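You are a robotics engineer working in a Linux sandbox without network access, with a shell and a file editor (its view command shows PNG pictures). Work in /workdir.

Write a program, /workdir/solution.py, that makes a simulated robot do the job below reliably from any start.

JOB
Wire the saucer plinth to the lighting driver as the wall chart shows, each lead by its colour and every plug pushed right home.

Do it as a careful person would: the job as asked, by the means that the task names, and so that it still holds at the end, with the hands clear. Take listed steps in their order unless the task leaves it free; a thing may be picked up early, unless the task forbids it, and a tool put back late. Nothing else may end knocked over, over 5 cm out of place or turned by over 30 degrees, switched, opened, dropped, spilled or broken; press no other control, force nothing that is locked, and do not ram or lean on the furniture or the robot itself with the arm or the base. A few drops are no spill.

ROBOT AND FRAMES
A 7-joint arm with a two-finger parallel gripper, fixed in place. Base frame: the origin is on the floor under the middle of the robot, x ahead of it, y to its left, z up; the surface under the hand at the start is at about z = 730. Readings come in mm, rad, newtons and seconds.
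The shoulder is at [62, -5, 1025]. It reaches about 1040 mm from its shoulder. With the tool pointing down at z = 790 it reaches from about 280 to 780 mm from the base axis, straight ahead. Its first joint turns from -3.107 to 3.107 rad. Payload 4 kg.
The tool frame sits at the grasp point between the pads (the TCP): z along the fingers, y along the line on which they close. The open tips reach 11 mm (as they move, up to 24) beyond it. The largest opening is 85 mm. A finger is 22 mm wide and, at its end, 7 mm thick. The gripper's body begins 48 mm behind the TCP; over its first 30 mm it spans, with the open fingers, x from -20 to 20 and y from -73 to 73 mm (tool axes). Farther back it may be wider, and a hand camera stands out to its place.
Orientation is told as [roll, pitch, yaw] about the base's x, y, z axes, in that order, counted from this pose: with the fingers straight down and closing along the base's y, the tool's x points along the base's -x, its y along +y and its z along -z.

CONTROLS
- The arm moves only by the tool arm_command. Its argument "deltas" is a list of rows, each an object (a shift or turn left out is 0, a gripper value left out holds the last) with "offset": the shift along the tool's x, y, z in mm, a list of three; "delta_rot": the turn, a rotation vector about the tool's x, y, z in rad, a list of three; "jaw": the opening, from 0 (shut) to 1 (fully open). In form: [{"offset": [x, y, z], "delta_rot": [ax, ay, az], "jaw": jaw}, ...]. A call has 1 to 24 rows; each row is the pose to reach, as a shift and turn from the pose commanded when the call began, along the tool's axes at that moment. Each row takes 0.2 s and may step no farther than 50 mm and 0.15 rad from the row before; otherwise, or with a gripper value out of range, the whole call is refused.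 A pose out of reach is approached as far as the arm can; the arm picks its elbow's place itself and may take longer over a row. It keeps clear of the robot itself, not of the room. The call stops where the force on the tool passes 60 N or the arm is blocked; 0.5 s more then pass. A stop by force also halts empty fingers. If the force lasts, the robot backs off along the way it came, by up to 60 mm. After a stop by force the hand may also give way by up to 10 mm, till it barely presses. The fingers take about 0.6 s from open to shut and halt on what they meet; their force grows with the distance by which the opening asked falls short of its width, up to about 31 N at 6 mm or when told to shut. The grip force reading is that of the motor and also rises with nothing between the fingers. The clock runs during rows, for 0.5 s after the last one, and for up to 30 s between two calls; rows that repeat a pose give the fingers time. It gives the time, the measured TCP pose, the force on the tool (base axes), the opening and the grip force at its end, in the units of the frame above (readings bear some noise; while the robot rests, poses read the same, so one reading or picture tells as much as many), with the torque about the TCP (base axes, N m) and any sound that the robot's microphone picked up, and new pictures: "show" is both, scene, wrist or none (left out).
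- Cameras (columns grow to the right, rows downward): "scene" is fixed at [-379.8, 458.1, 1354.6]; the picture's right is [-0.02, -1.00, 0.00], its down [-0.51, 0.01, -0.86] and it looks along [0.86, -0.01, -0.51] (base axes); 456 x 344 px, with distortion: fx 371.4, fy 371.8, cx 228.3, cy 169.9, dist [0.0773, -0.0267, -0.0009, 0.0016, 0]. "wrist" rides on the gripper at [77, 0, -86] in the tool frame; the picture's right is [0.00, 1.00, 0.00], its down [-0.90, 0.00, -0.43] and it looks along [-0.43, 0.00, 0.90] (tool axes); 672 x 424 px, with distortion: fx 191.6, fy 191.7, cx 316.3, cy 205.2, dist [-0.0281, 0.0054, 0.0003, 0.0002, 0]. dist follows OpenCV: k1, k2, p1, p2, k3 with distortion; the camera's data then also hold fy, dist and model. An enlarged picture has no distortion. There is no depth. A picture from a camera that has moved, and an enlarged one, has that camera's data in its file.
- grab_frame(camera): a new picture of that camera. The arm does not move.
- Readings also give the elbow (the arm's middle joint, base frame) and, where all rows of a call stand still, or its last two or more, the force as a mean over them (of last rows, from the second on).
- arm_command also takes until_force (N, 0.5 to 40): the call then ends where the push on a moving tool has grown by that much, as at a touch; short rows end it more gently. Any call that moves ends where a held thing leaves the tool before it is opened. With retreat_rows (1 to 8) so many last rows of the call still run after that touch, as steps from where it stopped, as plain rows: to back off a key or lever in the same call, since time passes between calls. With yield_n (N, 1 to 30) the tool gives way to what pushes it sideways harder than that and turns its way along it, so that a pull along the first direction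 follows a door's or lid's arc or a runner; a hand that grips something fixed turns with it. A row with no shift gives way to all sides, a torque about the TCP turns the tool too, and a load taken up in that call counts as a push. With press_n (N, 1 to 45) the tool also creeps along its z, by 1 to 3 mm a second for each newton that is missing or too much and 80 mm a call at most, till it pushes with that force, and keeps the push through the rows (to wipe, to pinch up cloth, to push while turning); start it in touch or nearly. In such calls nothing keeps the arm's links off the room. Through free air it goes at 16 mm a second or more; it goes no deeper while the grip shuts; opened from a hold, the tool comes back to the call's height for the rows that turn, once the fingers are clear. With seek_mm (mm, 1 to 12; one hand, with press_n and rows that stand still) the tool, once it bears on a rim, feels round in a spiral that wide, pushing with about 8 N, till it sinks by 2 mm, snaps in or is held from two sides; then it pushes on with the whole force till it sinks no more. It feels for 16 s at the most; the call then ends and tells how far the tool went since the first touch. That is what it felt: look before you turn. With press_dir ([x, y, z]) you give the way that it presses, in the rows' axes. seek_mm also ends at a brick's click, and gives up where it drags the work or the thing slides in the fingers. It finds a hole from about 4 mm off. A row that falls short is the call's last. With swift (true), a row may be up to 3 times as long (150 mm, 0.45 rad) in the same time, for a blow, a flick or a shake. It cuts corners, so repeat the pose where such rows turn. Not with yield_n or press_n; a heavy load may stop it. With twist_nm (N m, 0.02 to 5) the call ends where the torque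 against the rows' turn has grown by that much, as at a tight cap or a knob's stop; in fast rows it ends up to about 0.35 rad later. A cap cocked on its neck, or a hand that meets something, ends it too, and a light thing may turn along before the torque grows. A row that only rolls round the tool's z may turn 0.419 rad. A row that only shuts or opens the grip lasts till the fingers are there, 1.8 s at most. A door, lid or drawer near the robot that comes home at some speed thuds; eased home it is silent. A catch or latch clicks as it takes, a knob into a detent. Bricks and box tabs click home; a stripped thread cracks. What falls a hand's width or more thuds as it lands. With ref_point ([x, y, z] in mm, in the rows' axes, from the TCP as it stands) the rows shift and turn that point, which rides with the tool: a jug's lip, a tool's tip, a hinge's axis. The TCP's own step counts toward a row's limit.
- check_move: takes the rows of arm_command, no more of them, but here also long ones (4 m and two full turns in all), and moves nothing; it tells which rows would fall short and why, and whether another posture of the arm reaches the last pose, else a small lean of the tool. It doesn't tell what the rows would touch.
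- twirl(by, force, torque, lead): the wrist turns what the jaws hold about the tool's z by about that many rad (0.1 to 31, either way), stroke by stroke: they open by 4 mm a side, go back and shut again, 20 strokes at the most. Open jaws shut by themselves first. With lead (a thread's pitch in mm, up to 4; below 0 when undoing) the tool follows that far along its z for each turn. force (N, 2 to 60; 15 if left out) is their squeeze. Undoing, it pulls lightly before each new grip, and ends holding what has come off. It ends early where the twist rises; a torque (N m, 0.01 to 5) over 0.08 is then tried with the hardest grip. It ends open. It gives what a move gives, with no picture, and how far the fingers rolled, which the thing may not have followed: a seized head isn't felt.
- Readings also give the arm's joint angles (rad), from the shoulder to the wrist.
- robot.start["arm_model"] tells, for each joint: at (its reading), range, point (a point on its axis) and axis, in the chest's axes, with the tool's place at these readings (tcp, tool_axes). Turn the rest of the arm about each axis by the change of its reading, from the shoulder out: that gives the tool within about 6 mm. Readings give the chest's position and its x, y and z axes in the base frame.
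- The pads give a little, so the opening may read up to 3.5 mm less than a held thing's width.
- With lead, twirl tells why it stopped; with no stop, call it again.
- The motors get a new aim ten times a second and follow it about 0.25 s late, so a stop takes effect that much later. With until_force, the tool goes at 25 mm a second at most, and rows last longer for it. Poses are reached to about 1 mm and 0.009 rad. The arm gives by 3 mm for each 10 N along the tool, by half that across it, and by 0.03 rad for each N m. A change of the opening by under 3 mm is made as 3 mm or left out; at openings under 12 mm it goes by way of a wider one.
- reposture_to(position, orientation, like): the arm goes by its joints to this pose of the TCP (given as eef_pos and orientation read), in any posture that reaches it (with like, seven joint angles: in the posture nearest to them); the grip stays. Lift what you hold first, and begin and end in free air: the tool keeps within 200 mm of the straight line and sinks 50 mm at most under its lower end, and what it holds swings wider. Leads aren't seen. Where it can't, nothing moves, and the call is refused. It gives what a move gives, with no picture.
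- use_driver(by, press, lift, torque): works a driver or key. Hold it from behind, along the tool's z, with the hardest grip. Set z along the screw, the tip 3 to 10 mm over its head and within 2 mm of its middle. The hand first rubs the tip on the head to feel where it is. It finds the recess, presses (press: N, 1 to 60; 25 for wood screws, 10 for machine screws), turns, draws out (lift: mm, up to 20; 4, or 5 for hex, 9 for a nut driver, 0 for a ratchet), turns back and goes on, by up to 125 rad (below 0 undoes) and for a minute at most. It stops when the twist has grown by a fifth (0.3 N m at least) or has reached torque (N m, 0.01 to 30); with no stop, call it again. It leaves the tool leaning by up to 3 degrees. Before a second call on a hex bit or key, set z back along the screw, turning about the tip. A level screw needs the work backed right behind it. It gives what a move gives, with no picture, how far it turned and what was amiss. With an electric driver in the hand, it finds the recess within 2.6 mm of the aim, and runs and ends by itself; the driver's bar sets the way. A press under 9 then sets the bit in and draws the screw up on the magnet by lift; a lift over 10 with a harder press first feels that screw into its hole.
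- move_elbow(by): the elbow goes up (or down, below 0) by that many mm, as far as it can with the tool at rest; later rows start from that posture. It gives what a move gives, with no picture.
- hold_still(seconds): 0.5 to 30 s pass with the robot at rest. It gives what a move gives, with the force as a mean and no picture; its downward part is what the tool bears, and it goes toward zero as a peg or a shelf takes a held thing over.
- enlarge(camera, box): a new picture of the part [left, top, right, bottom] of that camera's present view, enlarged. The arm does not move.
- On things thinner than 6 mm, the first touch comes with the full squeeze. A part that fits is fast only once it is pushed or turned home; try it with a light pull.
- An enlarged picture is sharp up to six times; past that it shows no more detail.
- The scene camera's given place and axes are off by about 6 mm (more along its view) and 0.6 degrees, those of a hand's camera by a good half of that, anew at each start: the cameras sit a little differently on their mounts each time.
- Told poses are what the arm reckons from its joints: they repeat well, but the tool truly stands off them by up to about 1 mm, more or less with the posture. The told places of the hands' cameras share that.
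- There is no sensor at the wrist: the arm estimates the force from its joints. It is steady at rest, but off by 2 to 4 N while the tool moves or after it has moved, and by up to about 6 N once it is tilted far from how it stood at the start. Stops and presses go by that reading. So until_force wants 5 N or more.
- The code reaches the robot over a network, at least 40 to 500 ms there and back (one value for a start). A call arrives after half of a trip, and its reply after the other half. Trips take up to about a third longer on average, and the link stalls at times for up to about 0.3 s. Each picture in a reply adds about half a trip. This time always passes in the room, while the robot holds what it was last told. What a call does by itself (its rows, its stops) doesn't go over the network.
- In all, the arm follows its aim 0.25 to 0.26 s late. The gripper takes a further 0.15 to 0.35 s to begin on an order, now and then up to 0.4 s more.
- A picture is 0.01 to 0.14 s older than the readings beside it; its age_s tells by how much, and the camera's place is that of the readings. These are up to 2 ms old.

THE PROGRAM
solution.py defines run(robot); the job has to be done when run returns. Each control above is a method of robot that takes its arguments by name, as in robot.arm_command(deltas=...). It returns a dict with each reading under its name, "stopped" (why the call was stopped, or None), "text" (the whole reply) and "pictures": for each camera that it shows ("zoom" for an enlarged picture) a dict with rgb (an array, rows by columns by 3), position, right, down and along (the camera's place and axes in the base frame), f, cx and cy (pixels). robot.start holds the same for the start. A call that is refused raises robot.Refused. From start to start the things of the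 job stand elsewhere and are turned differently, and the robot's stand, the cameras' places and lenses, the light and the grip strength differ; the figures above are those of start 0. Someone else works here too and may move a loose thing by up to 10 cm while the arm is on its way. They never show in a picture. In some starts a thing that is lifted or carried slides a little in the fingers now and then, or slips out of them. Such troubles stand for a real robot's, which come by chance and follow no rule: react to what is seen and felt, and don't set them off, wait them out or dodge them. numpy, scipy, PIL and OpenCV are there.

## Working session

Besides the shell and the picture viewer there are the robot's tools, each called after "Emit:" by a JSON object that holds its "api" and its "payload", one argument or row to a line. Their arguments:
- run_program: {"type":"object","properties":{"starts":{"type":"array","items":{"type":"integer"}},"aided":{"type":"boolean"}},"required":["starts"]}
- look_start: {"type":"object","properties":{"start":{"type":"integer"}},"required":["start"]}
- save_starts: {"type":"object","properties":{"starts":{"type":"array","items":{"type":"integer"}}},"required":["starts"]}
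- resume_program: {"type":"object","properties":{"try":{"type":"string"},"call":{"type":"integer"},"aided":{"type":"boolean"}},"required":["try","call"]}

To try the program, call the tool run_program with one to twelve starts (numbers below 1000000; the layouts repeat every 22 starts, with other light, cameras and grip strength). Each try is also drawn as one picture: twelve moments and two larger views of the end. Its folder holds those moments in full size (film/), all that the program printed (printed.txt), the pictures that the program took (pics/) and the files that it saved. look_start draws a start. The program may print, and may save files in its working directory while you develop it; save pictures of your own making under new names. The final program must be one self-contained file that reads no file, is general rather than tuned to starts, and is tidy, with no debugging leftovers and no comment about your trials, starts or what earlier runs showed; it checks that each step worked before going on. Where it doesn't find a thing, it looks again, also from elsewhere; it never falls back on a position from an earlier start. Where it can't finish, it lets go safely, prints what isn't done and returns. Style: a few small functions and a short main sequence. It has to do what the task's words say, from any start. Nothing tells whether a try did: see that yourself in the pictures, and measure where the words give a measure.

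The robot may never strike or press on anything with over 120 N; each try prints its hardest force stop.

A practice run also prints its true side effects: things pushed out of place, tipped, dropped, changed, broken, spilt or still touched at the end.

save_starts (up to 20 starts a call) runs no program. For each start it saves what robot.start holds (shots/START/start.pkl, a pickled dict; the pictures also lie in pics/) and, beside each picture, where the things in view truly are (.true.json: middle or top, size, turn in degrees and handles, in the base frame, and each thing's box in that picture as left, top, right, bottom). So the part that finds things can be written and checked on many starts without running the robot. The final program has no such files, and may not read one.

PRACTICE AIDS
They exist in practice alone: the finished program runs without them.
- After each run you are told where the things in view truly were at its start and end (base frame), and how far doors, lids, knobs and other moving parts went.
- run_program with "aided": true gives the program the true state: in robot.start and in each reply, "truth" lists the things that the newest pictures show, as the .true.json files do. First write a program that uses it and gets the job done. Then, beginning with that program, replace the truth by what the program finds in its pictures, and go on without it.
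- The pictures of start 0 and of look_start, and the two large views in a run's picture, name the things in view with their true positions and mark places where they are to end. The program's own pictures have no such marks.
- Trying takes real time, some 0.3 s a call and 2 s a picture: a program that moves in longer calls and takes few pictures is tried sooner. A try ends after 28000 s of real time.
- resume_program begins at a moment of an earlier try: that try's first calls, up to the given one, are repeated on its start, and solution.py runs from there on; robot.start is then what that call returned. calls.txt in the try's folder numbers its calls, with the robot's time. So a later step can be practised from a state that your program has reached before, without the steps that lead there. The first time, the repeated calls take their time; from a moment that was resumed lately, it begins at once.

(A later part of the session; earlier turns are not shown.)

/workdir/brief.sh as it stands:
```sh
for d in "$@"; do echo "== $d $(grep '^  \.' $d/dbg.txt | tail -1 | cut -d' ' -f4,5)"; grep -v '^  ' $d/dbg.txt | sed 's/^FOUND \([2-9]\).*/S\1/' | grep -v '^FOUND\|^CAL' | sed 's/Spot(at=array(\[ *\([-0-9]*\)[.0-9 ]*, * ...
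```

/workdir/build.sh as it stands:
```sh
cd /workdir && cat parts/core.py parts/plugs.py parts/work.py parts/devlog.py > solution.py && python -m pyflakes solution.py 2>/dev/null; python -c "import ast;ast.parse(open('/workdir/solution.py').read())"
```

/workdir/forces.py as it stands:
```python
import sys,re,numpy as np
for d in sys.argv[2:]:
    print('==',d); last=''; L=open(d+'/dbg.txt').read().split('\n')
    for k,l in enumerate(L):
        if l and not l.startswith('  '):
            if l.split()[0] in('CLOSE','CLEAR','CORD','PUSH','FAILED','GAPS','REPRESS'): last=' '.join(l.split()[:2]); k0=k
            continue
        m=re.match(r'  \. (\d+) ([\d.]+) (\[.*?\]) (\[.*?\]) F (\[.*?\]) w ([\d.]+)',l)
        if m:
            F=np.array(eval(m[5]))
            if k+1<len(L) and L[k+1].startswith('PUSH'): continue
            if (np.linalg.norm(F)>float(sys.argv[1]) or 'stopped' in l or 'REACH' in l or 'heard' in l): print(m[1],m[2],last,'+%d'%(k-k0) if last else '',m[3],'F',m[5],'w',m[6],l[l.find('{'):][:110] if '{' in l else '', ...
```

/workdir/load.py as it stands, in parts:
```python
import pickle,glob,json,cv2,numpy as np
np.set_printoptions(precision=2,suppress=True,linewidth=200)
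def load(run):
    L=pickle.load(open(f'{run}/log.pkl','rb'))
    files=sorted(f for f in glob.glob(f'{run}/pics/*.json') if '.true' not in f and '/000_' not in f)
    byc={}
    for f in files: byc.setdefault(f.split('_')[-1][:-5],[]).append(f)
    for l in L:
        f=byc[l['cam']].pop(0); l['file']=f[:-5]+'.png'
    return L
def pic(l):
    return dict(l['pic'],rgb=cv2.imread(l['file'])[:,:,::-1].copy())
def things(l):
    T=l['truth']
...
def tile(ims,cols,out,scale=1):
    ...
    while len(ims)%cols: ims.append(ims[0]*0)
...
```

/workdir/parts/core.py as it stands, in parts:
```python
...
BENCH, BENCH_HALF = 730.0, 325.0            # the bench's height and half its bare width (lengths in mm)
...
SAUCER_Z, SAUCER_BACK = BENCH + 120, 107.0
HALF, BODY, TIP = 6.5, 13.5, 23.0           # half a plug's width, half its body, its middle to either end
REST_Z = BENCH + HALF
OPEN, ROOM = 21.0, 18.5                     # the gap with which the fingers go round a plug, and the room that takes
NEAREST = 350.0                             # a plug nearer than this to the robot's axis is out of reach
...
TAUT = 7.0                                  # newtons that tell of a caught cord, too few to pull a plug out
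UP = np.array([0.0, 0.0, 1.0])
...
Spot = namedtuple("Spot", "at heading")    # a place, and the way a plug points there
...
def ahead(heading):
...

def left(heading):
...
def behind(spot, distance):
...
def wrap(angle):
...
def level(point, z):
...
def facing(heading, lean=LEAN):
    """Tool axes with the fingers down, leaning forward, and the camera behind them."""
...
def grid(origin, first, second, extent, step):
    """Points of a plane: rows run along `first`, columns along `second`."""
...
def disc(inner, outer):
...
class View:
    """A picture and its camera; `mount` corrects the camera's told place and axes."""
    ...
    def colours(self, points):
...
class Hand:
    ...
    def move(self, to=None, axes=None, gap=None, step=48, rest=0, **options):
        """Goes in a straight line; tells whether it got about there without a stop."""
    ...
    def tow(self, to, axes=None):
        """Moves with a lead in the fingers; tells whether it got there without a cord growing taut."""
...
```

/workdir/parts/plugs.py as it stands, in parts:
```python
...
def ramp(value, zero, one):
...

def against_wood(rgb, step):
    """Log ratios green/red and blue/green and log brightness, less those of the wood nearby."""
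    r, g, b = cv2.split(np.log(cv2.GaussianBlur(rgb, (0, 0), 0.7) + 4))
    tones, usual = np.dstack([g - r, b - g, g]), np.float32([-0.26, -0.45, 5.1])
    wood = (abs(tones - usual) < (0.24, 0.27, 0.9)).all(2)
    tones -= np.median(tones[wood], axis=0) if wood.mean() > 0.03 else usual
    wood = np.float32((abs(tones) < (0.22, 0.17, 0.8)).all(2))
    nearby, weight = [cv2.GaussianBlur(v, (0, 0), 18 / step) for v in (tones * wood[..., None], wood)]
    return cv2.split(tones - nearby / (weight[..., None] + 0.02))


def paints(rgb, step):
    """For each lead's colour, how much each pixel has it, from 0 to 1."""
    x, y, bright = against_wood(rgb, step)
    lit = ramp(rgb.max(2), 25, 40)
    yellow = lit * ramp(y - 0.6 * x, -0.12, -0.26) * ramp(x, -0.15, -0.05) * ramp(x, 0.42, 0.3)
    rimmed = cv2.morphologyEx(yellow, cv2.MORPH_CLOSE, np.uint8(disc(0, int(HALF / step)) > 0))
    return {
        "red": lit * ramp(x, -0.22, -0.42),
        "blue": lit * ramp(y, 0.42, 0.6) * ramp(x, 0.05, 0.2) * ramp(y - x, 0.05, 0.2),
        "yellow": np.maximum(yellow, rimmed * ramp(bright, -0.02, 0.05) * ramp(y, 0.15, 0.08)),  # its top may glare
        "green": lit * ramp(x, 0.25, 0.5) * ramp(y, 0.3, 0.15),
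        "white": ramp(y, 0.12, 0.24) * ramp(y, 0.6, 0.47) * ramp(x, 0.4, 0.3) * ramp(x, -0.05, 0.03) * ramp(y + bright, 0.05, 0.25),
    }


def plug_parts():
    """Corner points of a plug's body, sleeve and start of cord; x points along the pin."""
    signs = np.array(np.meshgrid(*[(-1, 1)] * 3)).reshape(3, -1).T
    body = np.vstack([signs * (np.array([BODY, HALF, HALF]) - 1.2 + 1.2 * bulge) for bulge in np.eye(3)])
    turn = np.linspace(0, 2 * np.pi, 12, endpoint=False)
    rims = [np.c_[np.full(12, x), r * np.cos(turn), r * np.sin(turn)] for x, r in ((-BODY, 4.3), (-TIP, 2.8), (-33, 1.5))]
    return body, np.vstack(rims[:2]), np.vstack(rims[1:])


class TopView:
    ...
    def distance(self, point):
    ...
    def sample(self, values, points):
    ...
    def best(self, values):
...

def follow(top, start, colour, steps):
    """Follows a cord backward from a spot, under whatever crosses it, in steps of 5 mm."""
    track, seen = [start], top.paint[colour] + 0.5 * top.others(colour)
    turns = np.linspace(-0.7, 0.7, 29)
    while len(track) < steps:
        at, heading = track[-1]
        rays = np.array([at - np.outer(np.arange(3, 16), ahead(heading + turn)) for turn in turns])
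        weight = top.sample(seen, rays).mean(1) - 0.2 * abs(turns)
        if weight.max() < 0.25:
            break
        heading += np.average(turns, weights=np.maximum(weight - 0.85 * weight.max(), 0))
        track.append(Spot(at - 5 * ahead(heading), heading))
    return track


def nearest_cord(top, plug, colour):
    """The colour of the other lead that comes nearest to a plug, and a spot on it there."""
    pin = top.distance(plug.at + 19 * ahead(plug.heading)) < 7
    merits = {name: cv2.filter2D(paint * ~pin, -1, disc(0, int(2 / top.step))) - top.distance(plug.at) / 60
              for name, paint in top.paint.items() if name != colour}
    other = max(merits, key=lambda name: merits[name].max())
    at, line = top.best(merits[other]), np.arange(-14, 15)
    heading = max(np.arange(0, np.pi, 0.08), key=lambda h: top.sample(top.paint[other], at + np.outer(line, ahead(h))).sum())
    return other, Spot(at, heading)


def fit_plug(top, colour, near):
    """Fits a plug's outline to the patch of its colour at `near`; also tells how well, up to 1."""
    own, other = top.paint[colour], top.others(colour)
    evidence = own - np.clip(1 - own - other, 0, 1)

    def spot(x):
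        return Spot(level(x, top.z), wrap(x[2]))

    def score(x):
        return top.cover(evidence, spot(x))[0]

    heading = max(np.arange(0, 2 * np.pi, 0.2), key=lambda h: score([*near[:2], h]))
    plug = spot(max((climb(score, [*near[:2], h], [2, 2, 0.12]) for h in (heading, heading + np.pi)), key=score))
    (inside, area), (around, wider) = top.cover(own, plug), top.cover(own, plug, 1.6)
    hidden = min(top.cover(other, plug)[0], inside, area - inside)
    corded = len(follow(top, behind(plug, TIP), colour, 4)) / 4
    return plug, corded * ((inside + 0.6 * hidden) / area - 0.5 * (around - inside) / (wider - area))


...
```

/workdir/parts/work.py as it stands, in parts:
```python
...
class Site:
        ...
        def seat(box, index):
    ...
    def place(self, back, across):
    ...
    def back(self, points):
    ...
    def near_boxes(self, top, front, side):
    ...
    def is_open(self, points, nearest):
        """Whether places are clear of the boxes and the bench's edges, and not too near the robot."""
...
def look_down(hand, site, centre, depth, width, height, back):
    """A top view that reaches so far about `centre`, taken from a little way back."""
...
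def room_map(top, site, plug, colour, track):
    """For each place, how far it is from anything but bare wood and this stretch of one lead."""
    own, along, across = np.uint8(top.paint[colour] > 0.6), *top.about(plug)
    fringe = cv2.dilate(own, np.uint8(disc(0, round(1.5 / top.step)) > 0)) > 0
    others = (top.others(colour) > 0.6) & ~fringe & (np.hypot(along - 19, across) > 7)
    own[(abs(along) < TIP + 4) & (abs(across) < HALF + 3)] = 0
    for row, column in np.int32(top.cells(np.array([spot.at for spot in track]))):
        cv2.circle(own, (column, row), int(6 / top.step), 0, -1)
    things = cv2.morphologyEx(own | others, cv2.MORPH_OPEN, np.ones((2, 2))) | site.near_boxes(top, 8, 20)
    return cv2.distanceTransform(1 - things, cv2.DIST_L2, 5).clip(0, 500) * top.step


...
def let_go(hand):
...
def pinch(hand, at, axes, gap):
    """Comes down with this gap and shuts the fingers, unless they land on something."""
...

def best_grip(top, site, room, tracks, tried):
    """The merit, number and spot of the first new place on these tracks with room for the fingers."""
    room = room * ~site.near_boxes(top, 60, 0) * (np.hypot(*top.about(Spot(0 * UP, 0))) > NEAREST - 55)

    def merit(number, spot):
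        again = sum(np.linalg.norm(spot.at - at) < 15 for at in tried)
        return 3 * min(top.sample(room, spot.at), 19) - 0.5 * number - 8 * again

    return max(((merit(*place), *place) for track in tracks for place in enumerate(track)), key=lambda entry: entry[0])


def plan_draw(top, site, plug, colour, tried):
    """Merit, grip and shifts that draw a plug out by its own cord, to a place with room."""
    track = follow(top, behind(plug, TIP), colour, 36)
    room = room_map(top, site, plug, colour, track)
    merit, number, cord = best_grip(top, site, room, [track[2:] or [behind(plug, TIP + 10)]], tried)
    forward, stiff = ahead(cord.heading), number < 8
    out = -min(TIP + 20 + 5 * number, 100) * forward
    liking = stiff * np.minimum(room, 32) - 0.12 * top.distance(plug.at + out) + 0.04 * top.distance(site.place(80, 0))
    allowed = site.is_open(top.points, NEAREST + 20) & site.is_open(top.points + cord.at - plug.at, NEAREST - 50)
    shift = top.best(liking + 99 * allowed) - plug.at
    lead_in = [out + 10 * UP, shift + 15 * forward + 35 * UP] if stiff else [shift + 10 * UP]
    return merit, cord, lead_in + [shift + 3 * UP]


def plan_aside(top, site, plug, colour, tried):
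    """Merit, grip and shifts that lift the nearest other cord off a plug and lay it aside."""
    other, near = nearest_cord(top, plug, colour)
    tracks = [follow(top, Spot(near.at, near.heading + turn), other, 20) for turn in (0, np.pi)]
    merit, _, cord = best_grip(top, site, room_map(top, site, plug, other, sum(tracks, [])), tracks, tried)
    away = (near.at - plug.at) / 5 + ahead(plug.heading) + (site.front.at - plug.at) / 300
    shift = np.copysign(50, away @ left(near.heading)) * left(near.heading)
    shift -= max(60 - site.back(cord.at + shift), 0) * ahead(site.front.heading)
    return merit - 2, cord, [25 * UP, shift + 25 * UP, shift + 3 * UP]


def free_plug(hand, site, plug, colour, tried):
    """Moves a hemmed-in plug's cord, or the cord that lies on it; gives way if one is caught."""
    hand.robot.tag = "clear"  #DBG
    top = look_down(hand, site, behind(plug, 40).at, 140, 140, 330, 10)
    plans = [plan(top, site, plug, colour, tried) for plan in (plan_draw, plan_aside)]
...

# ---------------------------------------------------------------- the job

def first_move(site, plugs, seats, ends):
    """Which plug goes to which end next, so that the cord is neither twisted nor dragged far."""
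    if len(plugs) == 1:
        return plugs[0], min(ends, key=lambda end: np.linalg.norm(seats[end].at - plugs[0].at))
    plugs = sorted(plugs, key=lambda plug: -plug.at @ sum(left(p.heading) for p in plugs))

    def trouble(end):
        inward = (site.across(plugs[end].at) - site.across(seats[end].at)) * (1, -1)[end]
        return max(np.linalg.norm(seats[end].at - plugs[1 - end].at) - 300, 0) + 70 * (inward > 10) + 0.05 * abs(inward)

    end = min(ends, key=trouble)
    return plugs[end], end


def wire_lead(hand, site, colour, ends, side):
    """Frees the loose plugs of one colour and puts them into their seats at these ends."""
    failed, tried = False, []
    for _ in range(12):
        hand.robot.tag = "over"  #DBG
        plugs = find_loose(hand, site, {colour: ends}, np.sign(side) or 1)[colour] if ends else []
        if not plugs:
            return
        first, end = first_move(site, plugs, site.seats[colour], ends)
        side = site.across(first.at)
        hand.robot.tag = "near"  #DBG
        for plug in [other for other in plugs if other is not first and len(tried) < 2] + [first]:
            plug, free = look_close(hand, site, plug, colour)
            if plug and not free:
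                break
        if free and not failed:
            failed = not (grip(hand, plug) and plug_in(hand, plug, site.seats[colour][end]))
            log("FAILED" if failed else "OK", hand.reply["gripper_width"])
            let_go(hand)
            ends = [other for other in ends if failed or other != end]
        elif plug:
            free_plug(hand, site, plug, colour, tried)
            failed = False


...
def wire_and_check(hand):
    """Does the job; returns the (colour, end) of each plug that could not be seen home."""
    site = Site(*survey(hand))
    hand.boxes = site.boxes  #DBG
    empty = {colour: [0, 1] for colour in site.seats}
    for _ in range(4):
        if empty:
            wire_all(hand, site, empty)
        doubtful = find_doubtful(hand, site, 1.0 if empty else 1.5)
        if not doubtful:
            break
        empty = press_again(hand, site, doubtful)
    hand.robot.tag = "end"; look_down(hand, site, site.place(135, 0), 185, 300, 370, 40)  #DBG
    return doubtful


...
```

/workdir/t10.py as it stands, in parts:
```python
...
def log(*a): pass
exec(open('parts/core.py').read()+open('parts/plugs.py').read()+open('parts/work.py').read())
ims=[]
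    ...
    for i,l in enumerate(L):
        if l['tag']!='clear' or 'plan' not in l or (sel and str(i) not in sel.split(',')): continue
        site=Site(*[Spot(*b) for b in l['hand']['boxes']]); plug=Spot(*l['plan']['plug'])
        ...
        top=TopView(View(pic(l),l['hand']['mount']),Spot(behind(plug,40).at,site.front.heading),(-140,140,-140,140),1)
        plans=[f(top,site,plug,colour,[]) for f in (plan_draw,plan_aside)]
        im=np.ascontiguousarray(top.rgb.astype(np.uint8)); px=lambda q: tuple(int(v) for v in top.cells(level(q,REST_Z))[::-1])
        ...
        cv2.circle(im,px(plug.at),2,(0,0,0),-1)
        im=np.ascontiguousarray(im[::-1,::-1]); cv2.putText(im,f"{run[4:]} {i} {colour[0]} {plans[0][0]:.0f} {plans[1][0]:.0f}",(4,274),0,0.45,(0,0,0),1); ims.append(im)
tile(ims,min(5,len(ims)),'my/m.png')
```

```bash
cd /workdir && sh brief.sh runs/012_* && python forces.py 9 runs/012_* | cut -c1-190
```

```text
== runs/012_start14 416 848.3
w h0.3 0.88 34.0|w h0.4 0.89 33.9|P 0.3; w h0.5 0.88 52.1|P -0.9; b h-0.7 0.88 12.6|CLEAR ASIDE [47, 55] grip 31 by 50|TAUT [1.6, -4.8, -0.4]|w1.5|b h-0.7 0.87 9.8|CLEAR own [54, 48] grip 58 by 78|w2.4|b h-1.1 0.84 16.7|CLEAR ASIDE [44, 46] grip 81 by 50|TAUT [0.5, 0.1, 1.2]|w1.2|b h-1.8 0.85 23.0|CLEAR own [42, 15] grip 177 by 105|w2.7|b h-1.9 0.87 21.1|CLEAR ASIDE [50, 53] grip 52 by 50|TAUT [5.6, -3.4, 0.4]|w2.4|b h-1.7 0.87 20.2|CLEAR ASIDE [50, 54] grip 44 by 50|w2.4|b h-1.7 0.87 15.0|CLEAR own [49, 4] grip 113 by 100|w2.4|b h-1.7 0.86 17.5|CLEAR own [57, 50] grip 33 by 43|w6.0|b h-1.7 0.88 45.0|P -0.8; b h-2.1 0.88 250.0|CLEAR own [57, 10] grip 33 by 48|w1.5|b h-2.4 0.89 250.0|P 0.6; r h-0.2 0.85 8.3|CLEAR own [57, 52] grip 33 by 43|w6.0|r h0.1 0.91 37.0|r h-0.0 0.88 15.4|CLEAR own [57, 52] grip 33 by 43|w6.0|r h-0.1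 0.92 33.0|P -1.1; r h-0.4 0.92 38.2|P 0.4; y h0.4 0.91 33.3|y h0.4 0.91 32.8|P -0.1; y h-1.2 0.92 74.2|P -1.0; g h0.0 0.85 2.9|CLEAR own [57, 52] grip 33 by 46|w6.0|g h0.1 0.93 32.6|g h0.0 0.93 38.0|P 0.6; S2|g h0.8 0.79 0.0|CLEAR ASIDE [16, 42] grip 61 by 50|TAUT [2.0, 2.8, -0.5]|w2.7|g h1.0 0.93 18.6|P -0.5
GAPS r1.0 b0.3 y0.5 g0.0 w0.3 r0.2 b-0.0 y0.5 g0.0 w1.0|REPRESS red 0|P -0.5?|PP -0.8?
GAPS r0.0 b0.0 y0.3 g0.0 w0.0 r0.2 b0.2 y0.7 g0.2 w1.0|
== runs/012_start19 315 574.6
w h-0.1 0.89 34.4|w h-0.1 0.89 33.3|P -1.2; w h0.0 0.89 45.7|P -0.3; b h0.4 0.9 23.1|b h0.4 0.86 2.1|CLEAR own [57, 52] grip 33 by 45|w6.1|b h0.4 0.91 25.2|b h0.4 0.9 31.1|P -0.7; b h0.4 0.91 25.1|P 0.1; S2|S3|r h0.9 0.67 2.2|CLEAR ASIDE [46, 50] grip 36 by 26|w5.4|S2|S3|r h1.0 0.86 4.9|CLEAR ASIDE [44, 52] grip 35 by 50|TAUT [2.9, 3.3, -2.3]|w1.7|r h1.1 0.91 55.4|P -0.1; r h1.3 0.91 30.0|P 1.5; g h-0.6 0.93 34.4|g h-0.6 0.93 33.1|P 0.9; g h0.6 0.94 17.2|CLEAR own [57, 52] grip 33 by 44|w2.0|g h0.9 0.93 34.5|P 0.0; y h-0.4 0.92 7.0|CLEAR own [56, -2] grip 38 by 88|w2.4|y h-0.2 0.92 13.9|CLEAR own [57, 29] grip 33 by 44|w6.1|y h-0.1 0.92 44.8|P -0.5; y h-0.6 0.83 6.1|CLEAR own [50, 26] grip 103 by 100|w2.0|y h-0.8 0.92 19.1|P 0.3
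GAPS r0.5 b0.5 y0.2 g-0.0 w0.2 r0.3 b0.0 y0.3 g0.0 w0.0|
== runs/012_start3 475 773.5
w h0.3 0.89 32.6|w h0.4 0.89 31.4|P 0.7; w h0.4 0.89 56.0|P -1.1; r h0.6 0.91 18.7|r h0.6 0.91 29.5|P -1.3; r h0.2 0.91 17.4|CLEAR own [57, 53] grip 33 by 43|w6.1|r h0.0 0.92 52.2|P 1.1; b h1.0 0.89 12.4|CLEAR own [54, 50] grip 58 by 71|w2.9|b h0.8 0.9 21.6|b h1.0 0.89 22.7|P -2.0; b h0.8 0.9 14.2|CLEAR own [57, 52] grip 33 by 43|w1.5|b h1.2 0.89 24.6|P 0.5; y h-0.1 0.92 53.7|y h-0.6 0.91 15.4|CLEAR ASIDE [43, 52] grip 37 by 30|w1.5|y h-0.1 0.92 58.3|y h-0.6 0.92 13.9|CLEAR ASIDE [43, 50] grip 43 by 50|w2.5|y h-0.5 0.91 14.2|CLEAR own [42, 38] grip 170 by 90|w2.1|y h-0.1 0.77 0.0|CLEAR ASIDE [48, 50] grip 39 by 50|TAUT [3.5, -0.5, -1.7]|w2.9|y h-0.3 0.86 8.2|CLEAR own [48, 47] grip 125 by 100|TAUT [2.5, 1.4, -1.5]|w1.5|y h-0.2 0.74 0.0|CLEAR own [46, 34] grip 148 by 100|TAUT [0.0, 1.3, -0.5]|w2.1|y h0.2 0.91 24.1|P 0.7; y h-0.4 0.92 73.2|P -1.1; g h0.6 0.87 11.1|CLEAR own [56, 52] grip 43 by 55|w2.9|g h0.6 0.93 30.8|g h0.6 0.88 11.7|CLEAR own [57, 52] grip 33 by 43|w2.5|g h0.5 0.93 37.6|P 0.3; g h1.8 0.92 8.3|CLEAR ASIDE [44, 52] grip 38 by 33|TAUT [0.7, 5.5, -3.4]|w2.1|g h2.0 0.94 12.5|CLEAR own [48, 42] grip 108 by 100|TAUT [2.1, 2.8, -0.8]|w1.5|g h2.0 0.94 12.7|CLEAR own [46, 43] grip 124 by 95|TAUT [3.5, 2.9, 0.3]|w2.1|g h2.0 0.93 12.9|CLEAR ASIDE [44, 46] grip 31 by 31|TAUT [1.2, 1.6, -4.1]|w1.1|g h2.0 0.92 23.4|P 0.4
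GAPS r1.1 b1.2 y0.5 g1.6 w0.5 r1.4 b0.5 y0.5 g0.4 w1.2|REPRESS red 0|P -0.8?|PP -1.5?|REPRESS blue 0|P -1.4?|PP -1.9?|REPRESS green 0|P -0.9?|PP -1.5?|REPRESS red 1|P -1.8?|PP -2.5?|REPRESS white 1|P -1.5?|PP -1.8?
GAPS r0.0 b0.0 y0.9 g0.2 w0.5 r0.2 b0.5 y0.2 g0.2 w0.0|
== runs/012_start9 259 450.0
w h1.1 0.89 34.8|w h1.1 0.89 34.0|P -0.3; w h0.9 0.89 250.0|P -0.6; r h0.7 0.92 34.2|r h0.7 0.92 33.1|P 0.2; r h0.6 0.92 49.6|P -1.8; b h0.7 0.87 8.5|CLEAR own [57, 52] grip 33 by 45|w6.0|b h0.7 0.91 28.6|b h0.8 0.9 40.0|P -0.5; b h0.8 0.9 14.8|CLEAR own [57, 52] grip 33 by 43|w6.0|b h1.2 0.9 17.4|CLEAR own [57, 52] grip 33 by 44|w6.0|b h1.6 0.89 19.0|P -0.8; y h1.3 0.92 33.5|y h1.3 0.92 33.3|P -0.1; y h-0.2 0.92 36.5|P -0.2; g h0.3 0.9 12.0|CLEAR own [56, 52] grip 38 by 50|w2.4|g h0.3 0.93 19.0|g h0.5 0.93 38.0|P -0.7; g h0.4 0.94 19.1|P -0.8
GAPS r0.4 b0.0 y0.5 g0.0 w0.4 r0.4 b0.4 y0.4 g0.2 w0.0|
== runs/012_start14
70 143.7 CLEAR ASIDE +6 [492.2, -1.4, 779.4] F [1.6, -4.8, -0.4] w 1.2 {'stopped': 'stopped in row 4: the force on the tool changed by as much as was aske', 'stopped in row 4': 'the 
101 200.5 CLEAR ASIDE +7 [282.0, -38.8, 780.7] F [0.5, 0.1, 1.2] w 1.5 {'out of reach, approached as far as the arm can': 'row 1 (row 1: joint 4 at its end (1 is at the shoulder); s OOR
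130 253.4 CLEAR ASIDE +6 [411.1, 52.4, 779.7] F [5.6, -3.4, 0.4] w 2.4 {'stopped': 'stopped in row 4: the force on the tool changed by as much as was aske', 'stopped in row 4': 'the 
143 273.4 CLEAR ASIDE +4 [373.9, 26.5, 757.2] F [-0.6, -4.6, 8.1] w 2.4  
379 762.3 CLEAR ASIDE +6 [484.1, 180.4, 781.0] F [2.0, 2.8, -0.5] w 2.7 {'stopped': 'stopped in row 4: the force on the tool changed by as much as was aske', 'stopped in row 4': 'the 
== runs/012_start19
150 258.4 CLEAR ASIDE +6 [490.1, 249.1, 779.3] F [2.9, 3.3, -2.3] w 1.7 {'stopped': 'stopped in row 2: the force on the tool changed by as much as was aske', 'stopped in row 2': 'the 
== runs/012_start3
235 385.5 CLEAR ASIDE +6 [261.3, 420.4, 779.1] F [3.5, -0.5, -1.7] w 2.9 {'stopped': 'stopped in row 4: the force on the tool changed by as much as was aske', 'stopped in row 4': 'the 
249 406.3 CLEAR own +5 [126.8, 402.6, 761.1] F [2.5, 1.4, -1.5] w 1.5 {'stopped': 'stopped in row 7: the force on the tool changed by as much as was aske', 'stopped in row 7': 'the 
265 431.4 CLEAR own +5 [98.3, 421.1, 763.2] F [0.0, 1.3, -0.5] w 2.1 {'stopped': 'stopped in row 7: the force on the tool changed by as much as was aske', 'stopped in row 7': 'the 
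360 596.2 CLEAR ASIDE +6 [186.7, 588.2, 779.8] F [0.7, 5.5, -3.4] w 2.1 {'stopped': 'stopped in row 3: the force on the tool changed by as much as was aske', 'stopped in row 3': 'the 
374 614.0 CLEAR own +5 [163.5, 466.8, 756.5] F [2.1, 2.8, -0.8] w 1.5 {'stopped': 'stopped in row 2: the force on the tool changed by as much as was aske', 'stopped in row 2': 'the 
388 630.8 CLEAR own +5 [152.2, 454.6, 756.4] F [3.5, 2.9, 0.3] w 2.1 {'stopped': 'stopped in row 2: the force on the tool changed by as much as was aske', 'stopped in row 2': 'the 
402 650.3 CLEAR ASIDE +5 [178.8, 607.3, 765.1] F [1.2, 1.6, -4.1] w 1.1 {'stopped': 'stopped in row 2: the force on the tool changed by as much as was aske', 'stopped in row 2': 'the 
== runs/012_start9
```

```bash
cd /workdir && cat > clears.py <<'E'
# the freeing moves of a run as they were planned
from load import *
import sys
exec(open('parts/core.py').read())
ims=[]
for arg in sys.argv[1:]:
    run,_,sel=arg.partition('@'); L=load('runs/'+run)
    C=[(i,l) for i,l in enumerate(L) if l['tag']=='clear' and 'plan' in l]
    if sel: a,b=map(int,sel.split(':')); C=C[a:b]
    for i,l in C:
        P=l['plan']; h=l['hand']['boxes'][0][1]; plug=Spot(*P['plug']); o=behind(plug,40).at; F=np.array([-ahead(h),-left(h)])
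        pts=grid(o,*F,(-140,140,-140,140),1.0)
        im=np.ascontiguousarray(View(pic(l),l['hand']['mount']).colours(pts).astype(np.uint8)); px=lambda q: tuple(int(v) for v in ((q-pts[0,0])@F.T)[::-1])
        g=P['grip'][0]; cv2.circle(im,px(g),8,(255,0,255),1); cv2.arrowedLine(im,px(g),px(g+P['shift']),(255,0,255),1); cv2.circle(im,px(plug.at),2,(0,0,0),-1)
        cv2.putText(im,f"{run[4:]} {i} n{l['n']}",(4,274),0,0.45,(255,0,255),1); ims.append(im)
tile(ims,min(5,len(ims)),'my/m.png')
E
python clears.py 012_start14 012_start3@3:15
```

```text
(no output)
```

View /workdir/my/m.png

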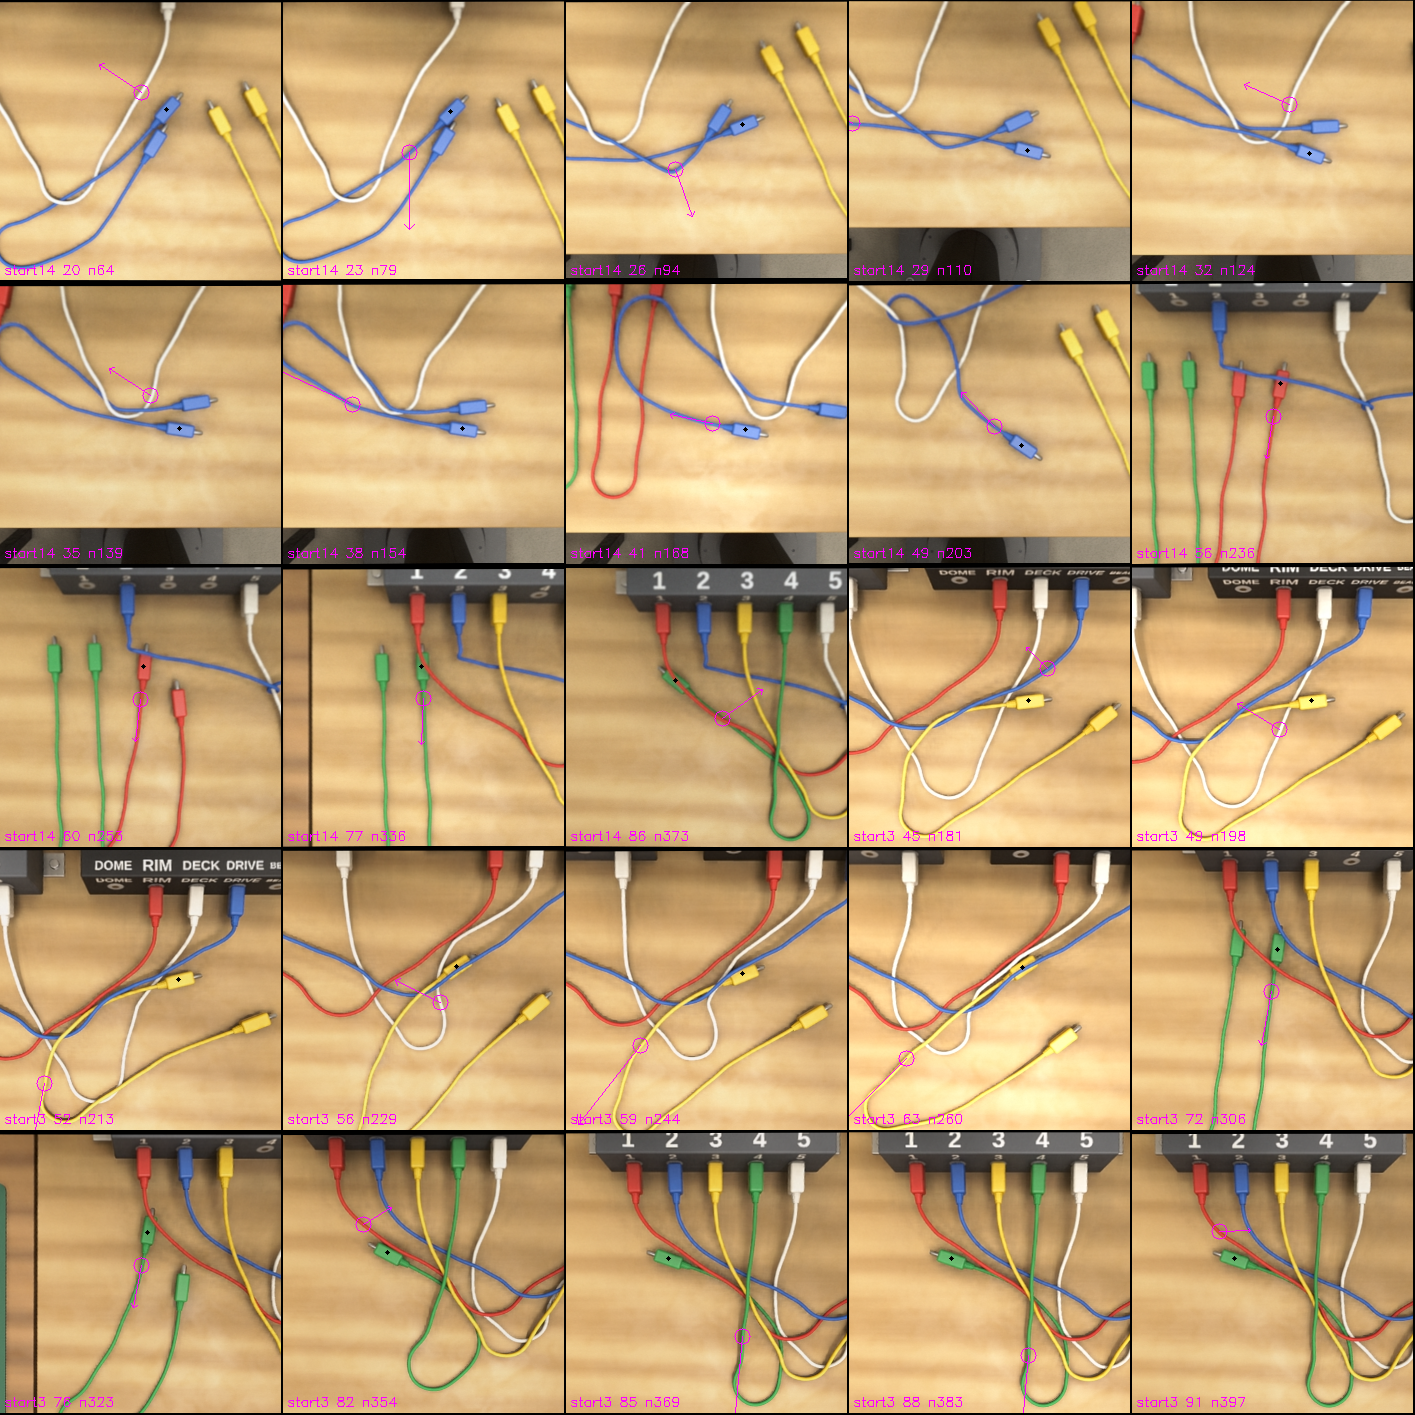

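```bash
cd /workdir && python - <<'E'
p=open('parts/plugs.py').read()
a=p.index('    lit = ramp(rgb.max(2)'); b=p.index('def plug_parts')
p=p[:a]+'''    lit = ramp(rgb.max(2), 25, 40)
    red = lit * ramp(x, -0.22, -0.42)
    blue = lit * ramp(y, 0.42, 0.6) * ramp(x, 0.05, 0.2) * ramp(y - x, 0.05, 0.2)
    green = lit * ramp(x, 0.25, 0.5) * ramp(y, 0.3, 0.15)
    yellow = lit * ramp(y - 0.6 * x, -0.12, -0.26) * ramp(x, -0.15, -0.05) * ramp(x, 0.42, 0.3)
    glare = cv2.morphologyEx(yellow, cv2.MORPH_CLOSE, brush(HALF / step)) * ramp(bright, -0.02, 0.05) * ramp(y, 0.15, 0.08)
    white = ramp(y, 0.12, 0.24) * ramp(y, 0.6, 0.47) * ramp(x, 0.4, 0.3) * ramp(x, -0.05, 0.03) * ramp(y + bright, 0.05, 0.25)
    not_blue, not_green = [1 - cv2.dilate(paint, brush(2 / step)) for paint in (blue, green)]   # their edges mix with the wood
    return dict(red=red, blue=blue, green=green, yellow=np.maximum(yellow, glare) * not_green, white=white * not_blue)


'''+p[b:]
p=p.replace('''def against_wood(''','''def brush(radius):
    return np.uint8(disc(0, int(radius)) > 0)


def against_wood(''')
a=p.index('def follow('); b=p.index('def fit_plug')
p=p[:a]+'''def follow(top, start, colour, steps):
    """Follows a cord backward from a spot, in steps of 5 mm, also a short way under others."""
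    track, seen, hidden = [start], top.paint[colour] + 0.5 * top.others(colour), 0
    turns = np.linspace(-0.7, 0.7, 29)
    while len(track) < steps and hidden < 5:
        at, heading = track[-1]
        rays = np.array([at - np.outer(np.arange(3, 16), ahead(heading + turn)) for turn in turns])
        weight = top.sample(seen, rays).mean(1) - 0.2 * abs(turns)
        if weight.max() < 0.25:
            break
        hidden = hidden + 1 if top.sample(top.paint[colour], rays[weight.argmax(), :5]).mean() < 0.4 else 0
        heading += np.average(turns, weights=np.maximum(weight - 0.85 * weight.max(), 0))
        track.append(Spot(at - 5 * ahead(heading), heading))
    return track


def nearest_cord(top, plug, colour):
    """The colour of the other lead that comes nearest to a plug, and a spot on it there."""
    pin = top.distance(behind(plug, -PIN).at) < 7
    merits = {name: cv2.blur(paint * ~pin, (3, 3)) - top.distance(plug.at) / 80
              for name, paint in top.paint.items() if name != colour}
    other = max(merits, key=lambda name: merits[name].max())
    at, line = top.best(merits[other]), np.arange(-14, 15)
    heading = max(np.arange(0, np.pi, 0.08), key=lambda h: top.sample(top.paint[other], at + np.outer(line, ahead(h))).sum())
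    return other, Spot(at, heading)


'''+p[b:]
open('parts/plugs.py','w').write(p)

c=open('parts/core.py').read()
c=c.replace('''HALF, BODY, TIP = 6.5, 13.5, 23.0           # half a plug's width, half its body, its middle to either end
''','''HALF, BODY, PIN, TIP = 6.5, 13.5, 19.0, 23.0    # from a plug's middle to its side, shoulder, pin and ends
''')
open('parts/core.py','w').write(c)

w=open('parts/work.py').read()
w=w.replace('''    fringe = cv2.dilate(own, np.uint8(disc(0, round(1.5 / top.step)) > 0)) > 0
    others = (top.others(colour) > 0.6) & ~fringe & (np.hypot(along - 19, across) > 7)
''','''    others = (top.others(colour) > 0.6) & (np.hypot(along - PIN, across) > 7)
''')
a=w.index('def best_grip'); b=w.index('# ---------------------------------------------------------------- the job')
w=w[:a]+'''def best_grip(top, site, room, tracks, tried):
    """The merit, number and spot of the first new place on these tracks with room for the fingers."""
    room = room * ~site.near_boxes(top, 45, 0) * (top.distance(0 * UP) > NEAREST - 55)

    def merit(number, spot):
        again = sum(np.linalg.norm(spot.at - at) < 15 for at in tried)
        return 3 * min(top.sample(room, spot.at), 19) - 0.5 * number - 8 * again

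    return max(((merit(*place), *place) for track in tracks for place in enumerate(track)), key=lambda entry: entry[0])


def best_shift(top, site, plug, spot, liking):
    """The shift that brings a plug, gripped at `spot`, to the best liked open place."""
    allowed = site.is_open(top.points, NEAREST + 20) & site.is_open(top.points + spot.at - plug.at, NEAREST - 50)
    return top.best(liking + 0.04 * top.distance(site.place(80, 0)) + 99 * allowed) - plug.at


def plan_draw(top, site, plug, colour, tried):
    """Merit, grip and shifts that draw a plug out backward by its cord, to a place with room."""
    track = follow(top, behind(plug, TIP), colour, 30)
    room = room_map(top, site, plug, colour, track)
    merit, number, spot = best_grip(top, site, room, [track[2:] or [behind(plug, TIP + 10)]], tried)
    forward, stiff = ahead(spot.heading), number < 6
    out = -min(55 + 5 * number, 100) * forward
    shift = best_shift(top, site, plug, spot, stiff * np.minimum(room, 32) - 0.15 * top.distance(plug.at + out))
    lead_in = [0.8 * out + 10 * UP, shift + 15 * forward + 35 * UP] if stiff else [shift + 10 * UP]
    return merit, spot, lead_in + [shift + 3 * UP]


def plan_nose(top, site, plug, colour, tried):
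    """Merit, grip and shifts that lift a plug by its front end to a place with room."""
    room = room_map(top, site, plug, colour, follow(top, behind(plug, TIP), colour, 30))
    merit, _, spot = best_grip(top, site, room, [[behind(plug, -forth) for forth in (8, 12, 16)]], tried)
    shift = best_shift(top, site, plug, spot, np.minimum(room, 32) - 0.25 * top.distance(behind(plug, -15).at))
    return merit - 1.2, spot, [25 * UP, shift + 25 * UP, shift + UP]


def plan_aside(top, site, plug, colour, tried):
    """Merit, grip and shifts that swing another cord off a plug, about that cord's nearer seat."""
    other, near = nearest_cord(top, plug, colour)
    tracks = [follow(top, Spot(near.at, near.heading + turn), other, 20) for turn in (0, np.pi)]
    merit, _, spot = best_grip(top, site, room_map(top, site, plug, other, sum(tracks, [])), tracks, tried)
    away = (near.at - plug.at) / 5 + ahead(plug.heading) + (site.front.at - plug.at) / 300
    arm = min((spot.at - level(behind(seat, TIP).at, REST_Z) for seat in site.seats[other]), key=np.linalg.norm)
    swung = arm + np.copysign(50, away @ left(near.heading)) * left(near.heading)
    shift = swung * min(0.92 * np.linalg.norm(arm) / np.linalg.norm(swung), 1) - arm
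    shift -= max(55 - site.back(spot.at + shift), 0) * ahead(site.front.heading)
    in_the_way = np.linalg.norm(near.at - plug.at) < ROOM + 8
    return merit * in_the_way - 3, spot, [15 * UP, shift + 20 * UP, shift + 3 * UP]


def free_plug(hand, site, plug, colour, tried):
    """Moves a hemmed-in plug, or the cord that lies on it; gives way if a cord grows taut."""
    hand.robot.tag = "clear"  #DBG
    top = look_down(hand, site, behind(plug, 30).at, 140, 140, 330, 10)
    plans = [plan(top, site, plug, colour, tried) for plan in (plan_draw, plan_nose, plan_aside)]
    _, spot, shifts = max(plans, key=lambda plan: plan[0])
    log("CLEAR", ["own", "nose", "aside"][[p[1] is spot for p in plans].index(True)], *[round(p[0]) for p in plans], "@", round(np.linalg.norm(spot.at - plug.at)), "by", round(np.linalg.norm(shifts[-1])))
    hand.robot.log[-1]["plan"] = dict(plug=tuple(plug), colour=colour, grip=tuple(spot), shift=shifts[-1])  #DBG
    tried.append(spot.at)
    at, heading = level(spot.at, BENCH + 25), site.front.heading + wrap(2 * (spot.heading - site.front.heading)) / 2
    gap = OPEN if np.linalg.norm(spot.at - plug.at) < TIP else 16
    if pinch(hand, at, facing(heading, 0), gap) and not all(hand.tow(at + shift) for shift in shifts):
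        log("TAUT")
        hand.move(level(0.3 * at + 0.7 * hand.at, at[2] + 3), step=8, until_force=2 * TAUT)
    log("CORD", hand.reply["gripper_width"])
    let_go(hand)


'''+w[b:]
w=w.replace('''        for plug in [other for other in plugs if other is not first and len(tried) < 2] + [first]:
''','''        for plug in [other for other in plugs if np.linalg.norm(other.at - first.at) > 33 and not tried] + [first]:
''')
w=w.replace("1.0 if empty else 1.5","0.8 if empty else 1.5")
open('parts/work.py','w').write(w)
t=open('t10.py').read()
t=t.replace("(plan_draw,plan_aside)","(plan_draw,plan_nose,plan_aside)").replace('{plans[0][0]:.0f} {plans[1][0]:.0f}"','{plans[0][0]:.0f} {plans[1][0]:.0f} {plans[2][0]:.0f}"')
t=t.replace("if l['tag']!='clear' or 'plan' not in l or (sel and str(i) not in sel.split(',')): continue","if l['tag']!='clear' or 'plan' not in l or (sel and str(i) not in sel.split(',')): continue")
open('t10.py','w').write(t)
E
sh build.sh && python t10.py 012_start14@20,23,26,32,41,49,56,77,86 012_start3@45,52,56,59,63,72,82,85 012_start19
```

```text
(no output)
```

View /workdir/my/m.png

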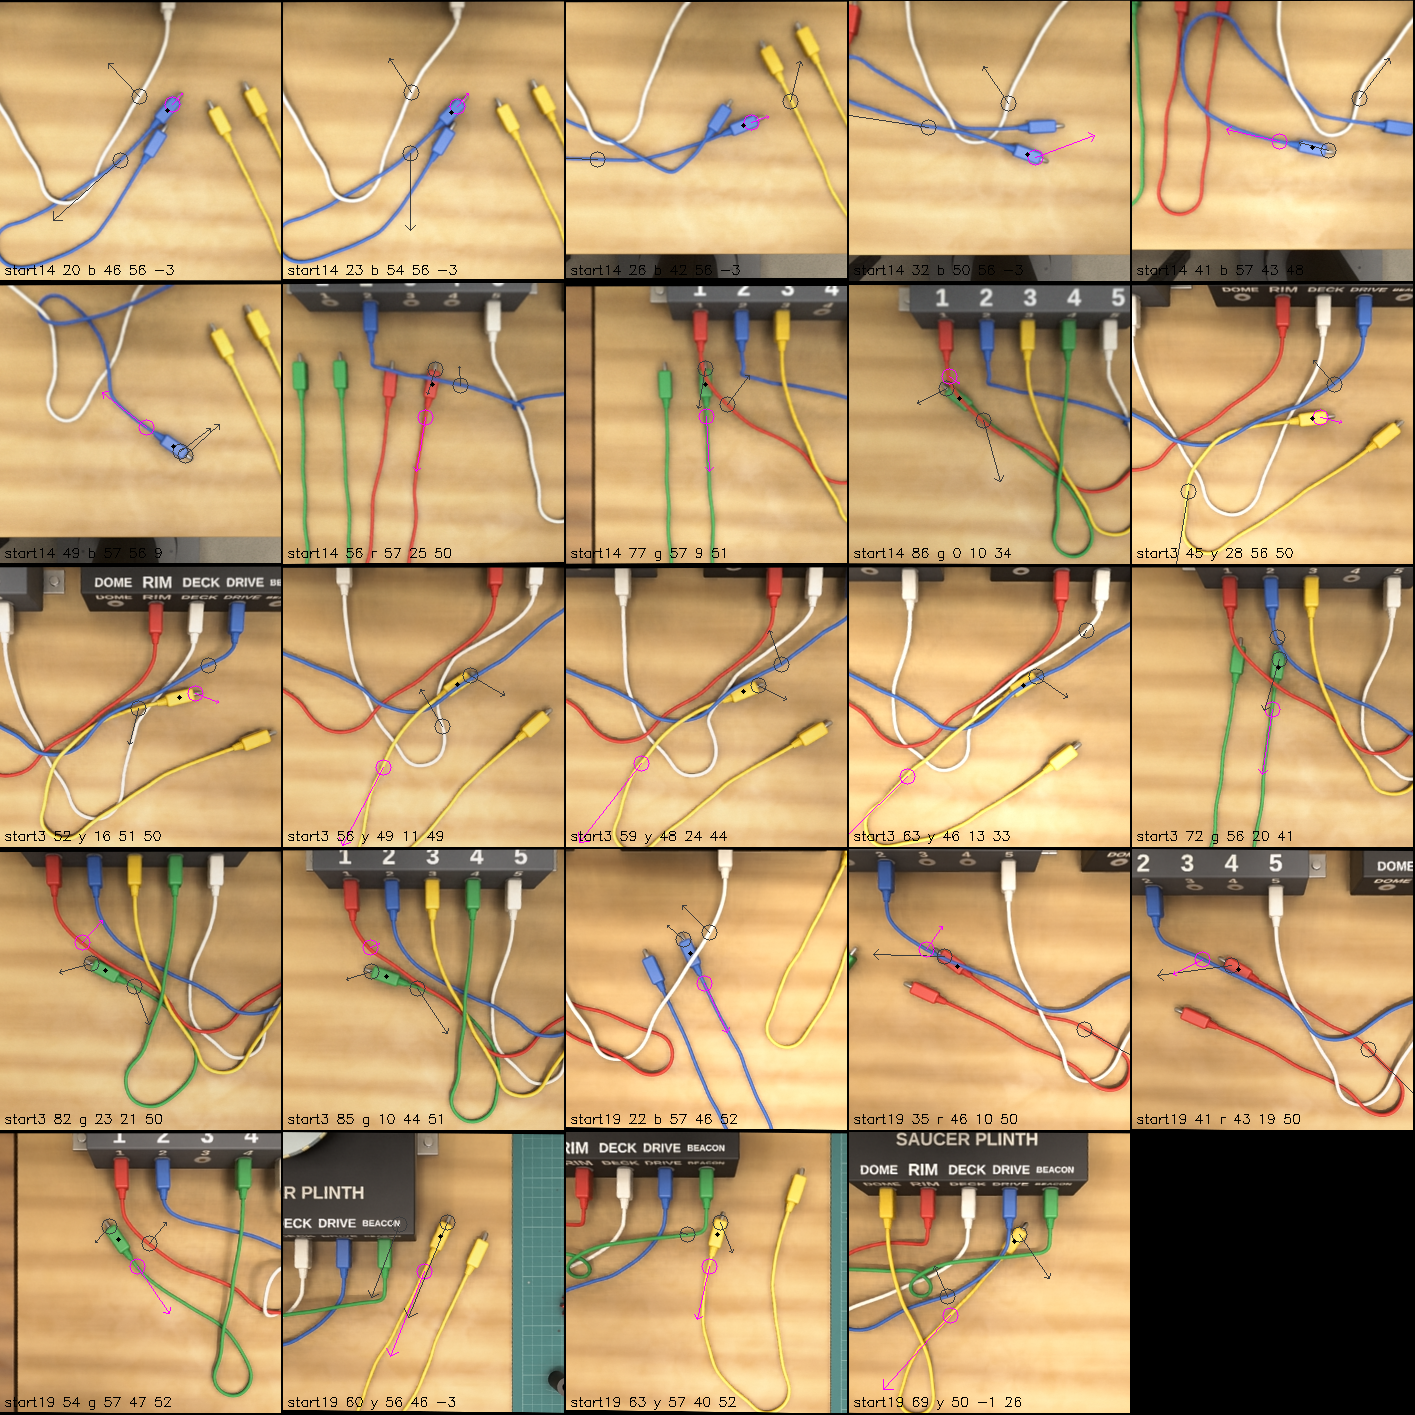

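```bash
cd /workdir && cat > ends.py <<'E'
from load import *
import sys
exec(open('parts/core.py').read())
ims=[]
for d in sys.argv[1:]:
    L=load(d); a=[l for l in L if l['cam']=='zoom'][-1]
    dd,p=[Spot(*x) for x in a['hand']['boxes']]; o=level((dd.at+p.at)/2,745); F=np.array([-ahead(dd.heading),-left(dd.heading)])
    im=np.ascontiguousarray(View(pic(a),a['hand']['mount']).colours(grid(o,*F,(-25,250,-260,260),1.05)).astype(np.uint8))
    cv2.putText(im,d.split('/')[-1],(4,im.shape[0]-6),0,0.5,(255,0,255),1); ims.append(im)
tile(ims,min(3,len(ims)),'my/m.png')
E
python ends.py runs/012_* runs/011_start1 runs/011_start9
```

```text
(no output)
```

View /workdir/my/m.png

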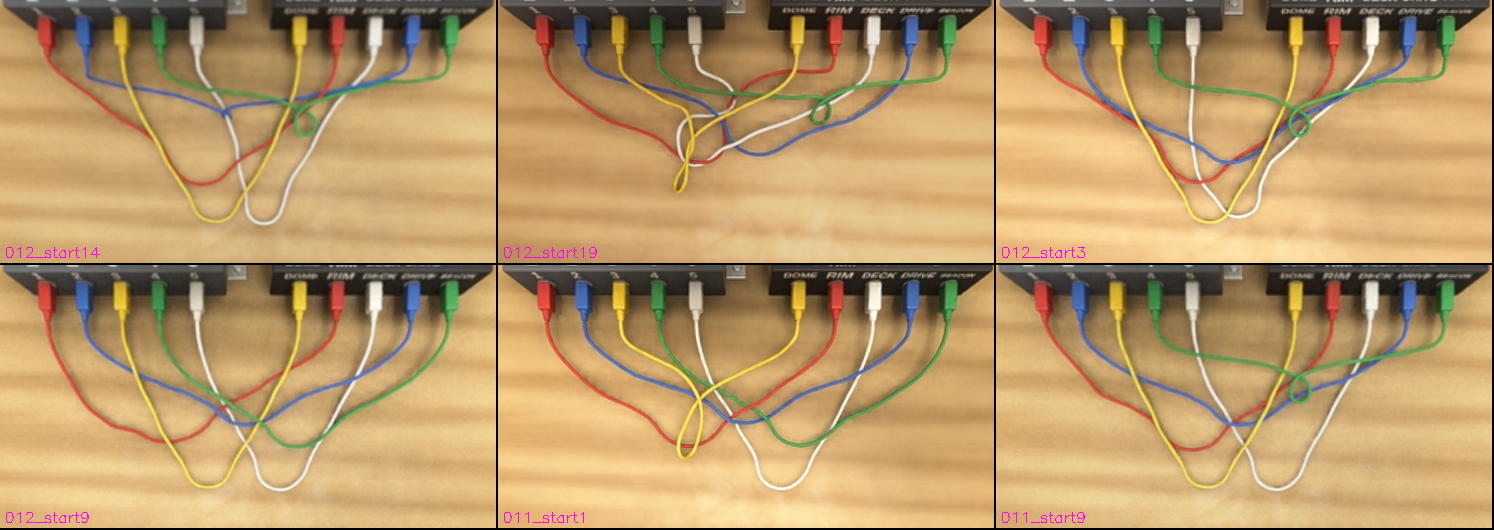

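```bash
cd /workdir && python - <<'E'
w=open('parts/work.py').read()
a=w.index('def first_move'); b=w.index('def wire_lead')
w=w[:a]+'''def first_move(plugs, seats, ends):
    """Which plug goes to which end next: one that need not cross its twin, which would twist the cord."""
    if len(plugs) == 1:
        return plugs[0], min(ends, key=lambda end: np.linalg.norm(seats[end].at - plugs[0].at))
    plugs = sorted(plugs, key=lambda plug: -plug.at @ sum(left(p.heading) for p in plugs))

    def merit(end):
        twin = plugs[1 - end]
        outward = (seats[end].at - twin.at) @ left(twin.heading) * (1, -1)[end]
        return min(outward, 60) - 0.05 * np.linalg.norm(seats[end].at - plugs[end].at)

    end = max(ends, key=merit)
    return plugs[end], end


'''+w[b:]
w=w.replace("first_move(site, plugs,","first_move(plugs,")
open('parts/work.py','w').write(w)
E
sh build.sh
```

```text
(no output)
```

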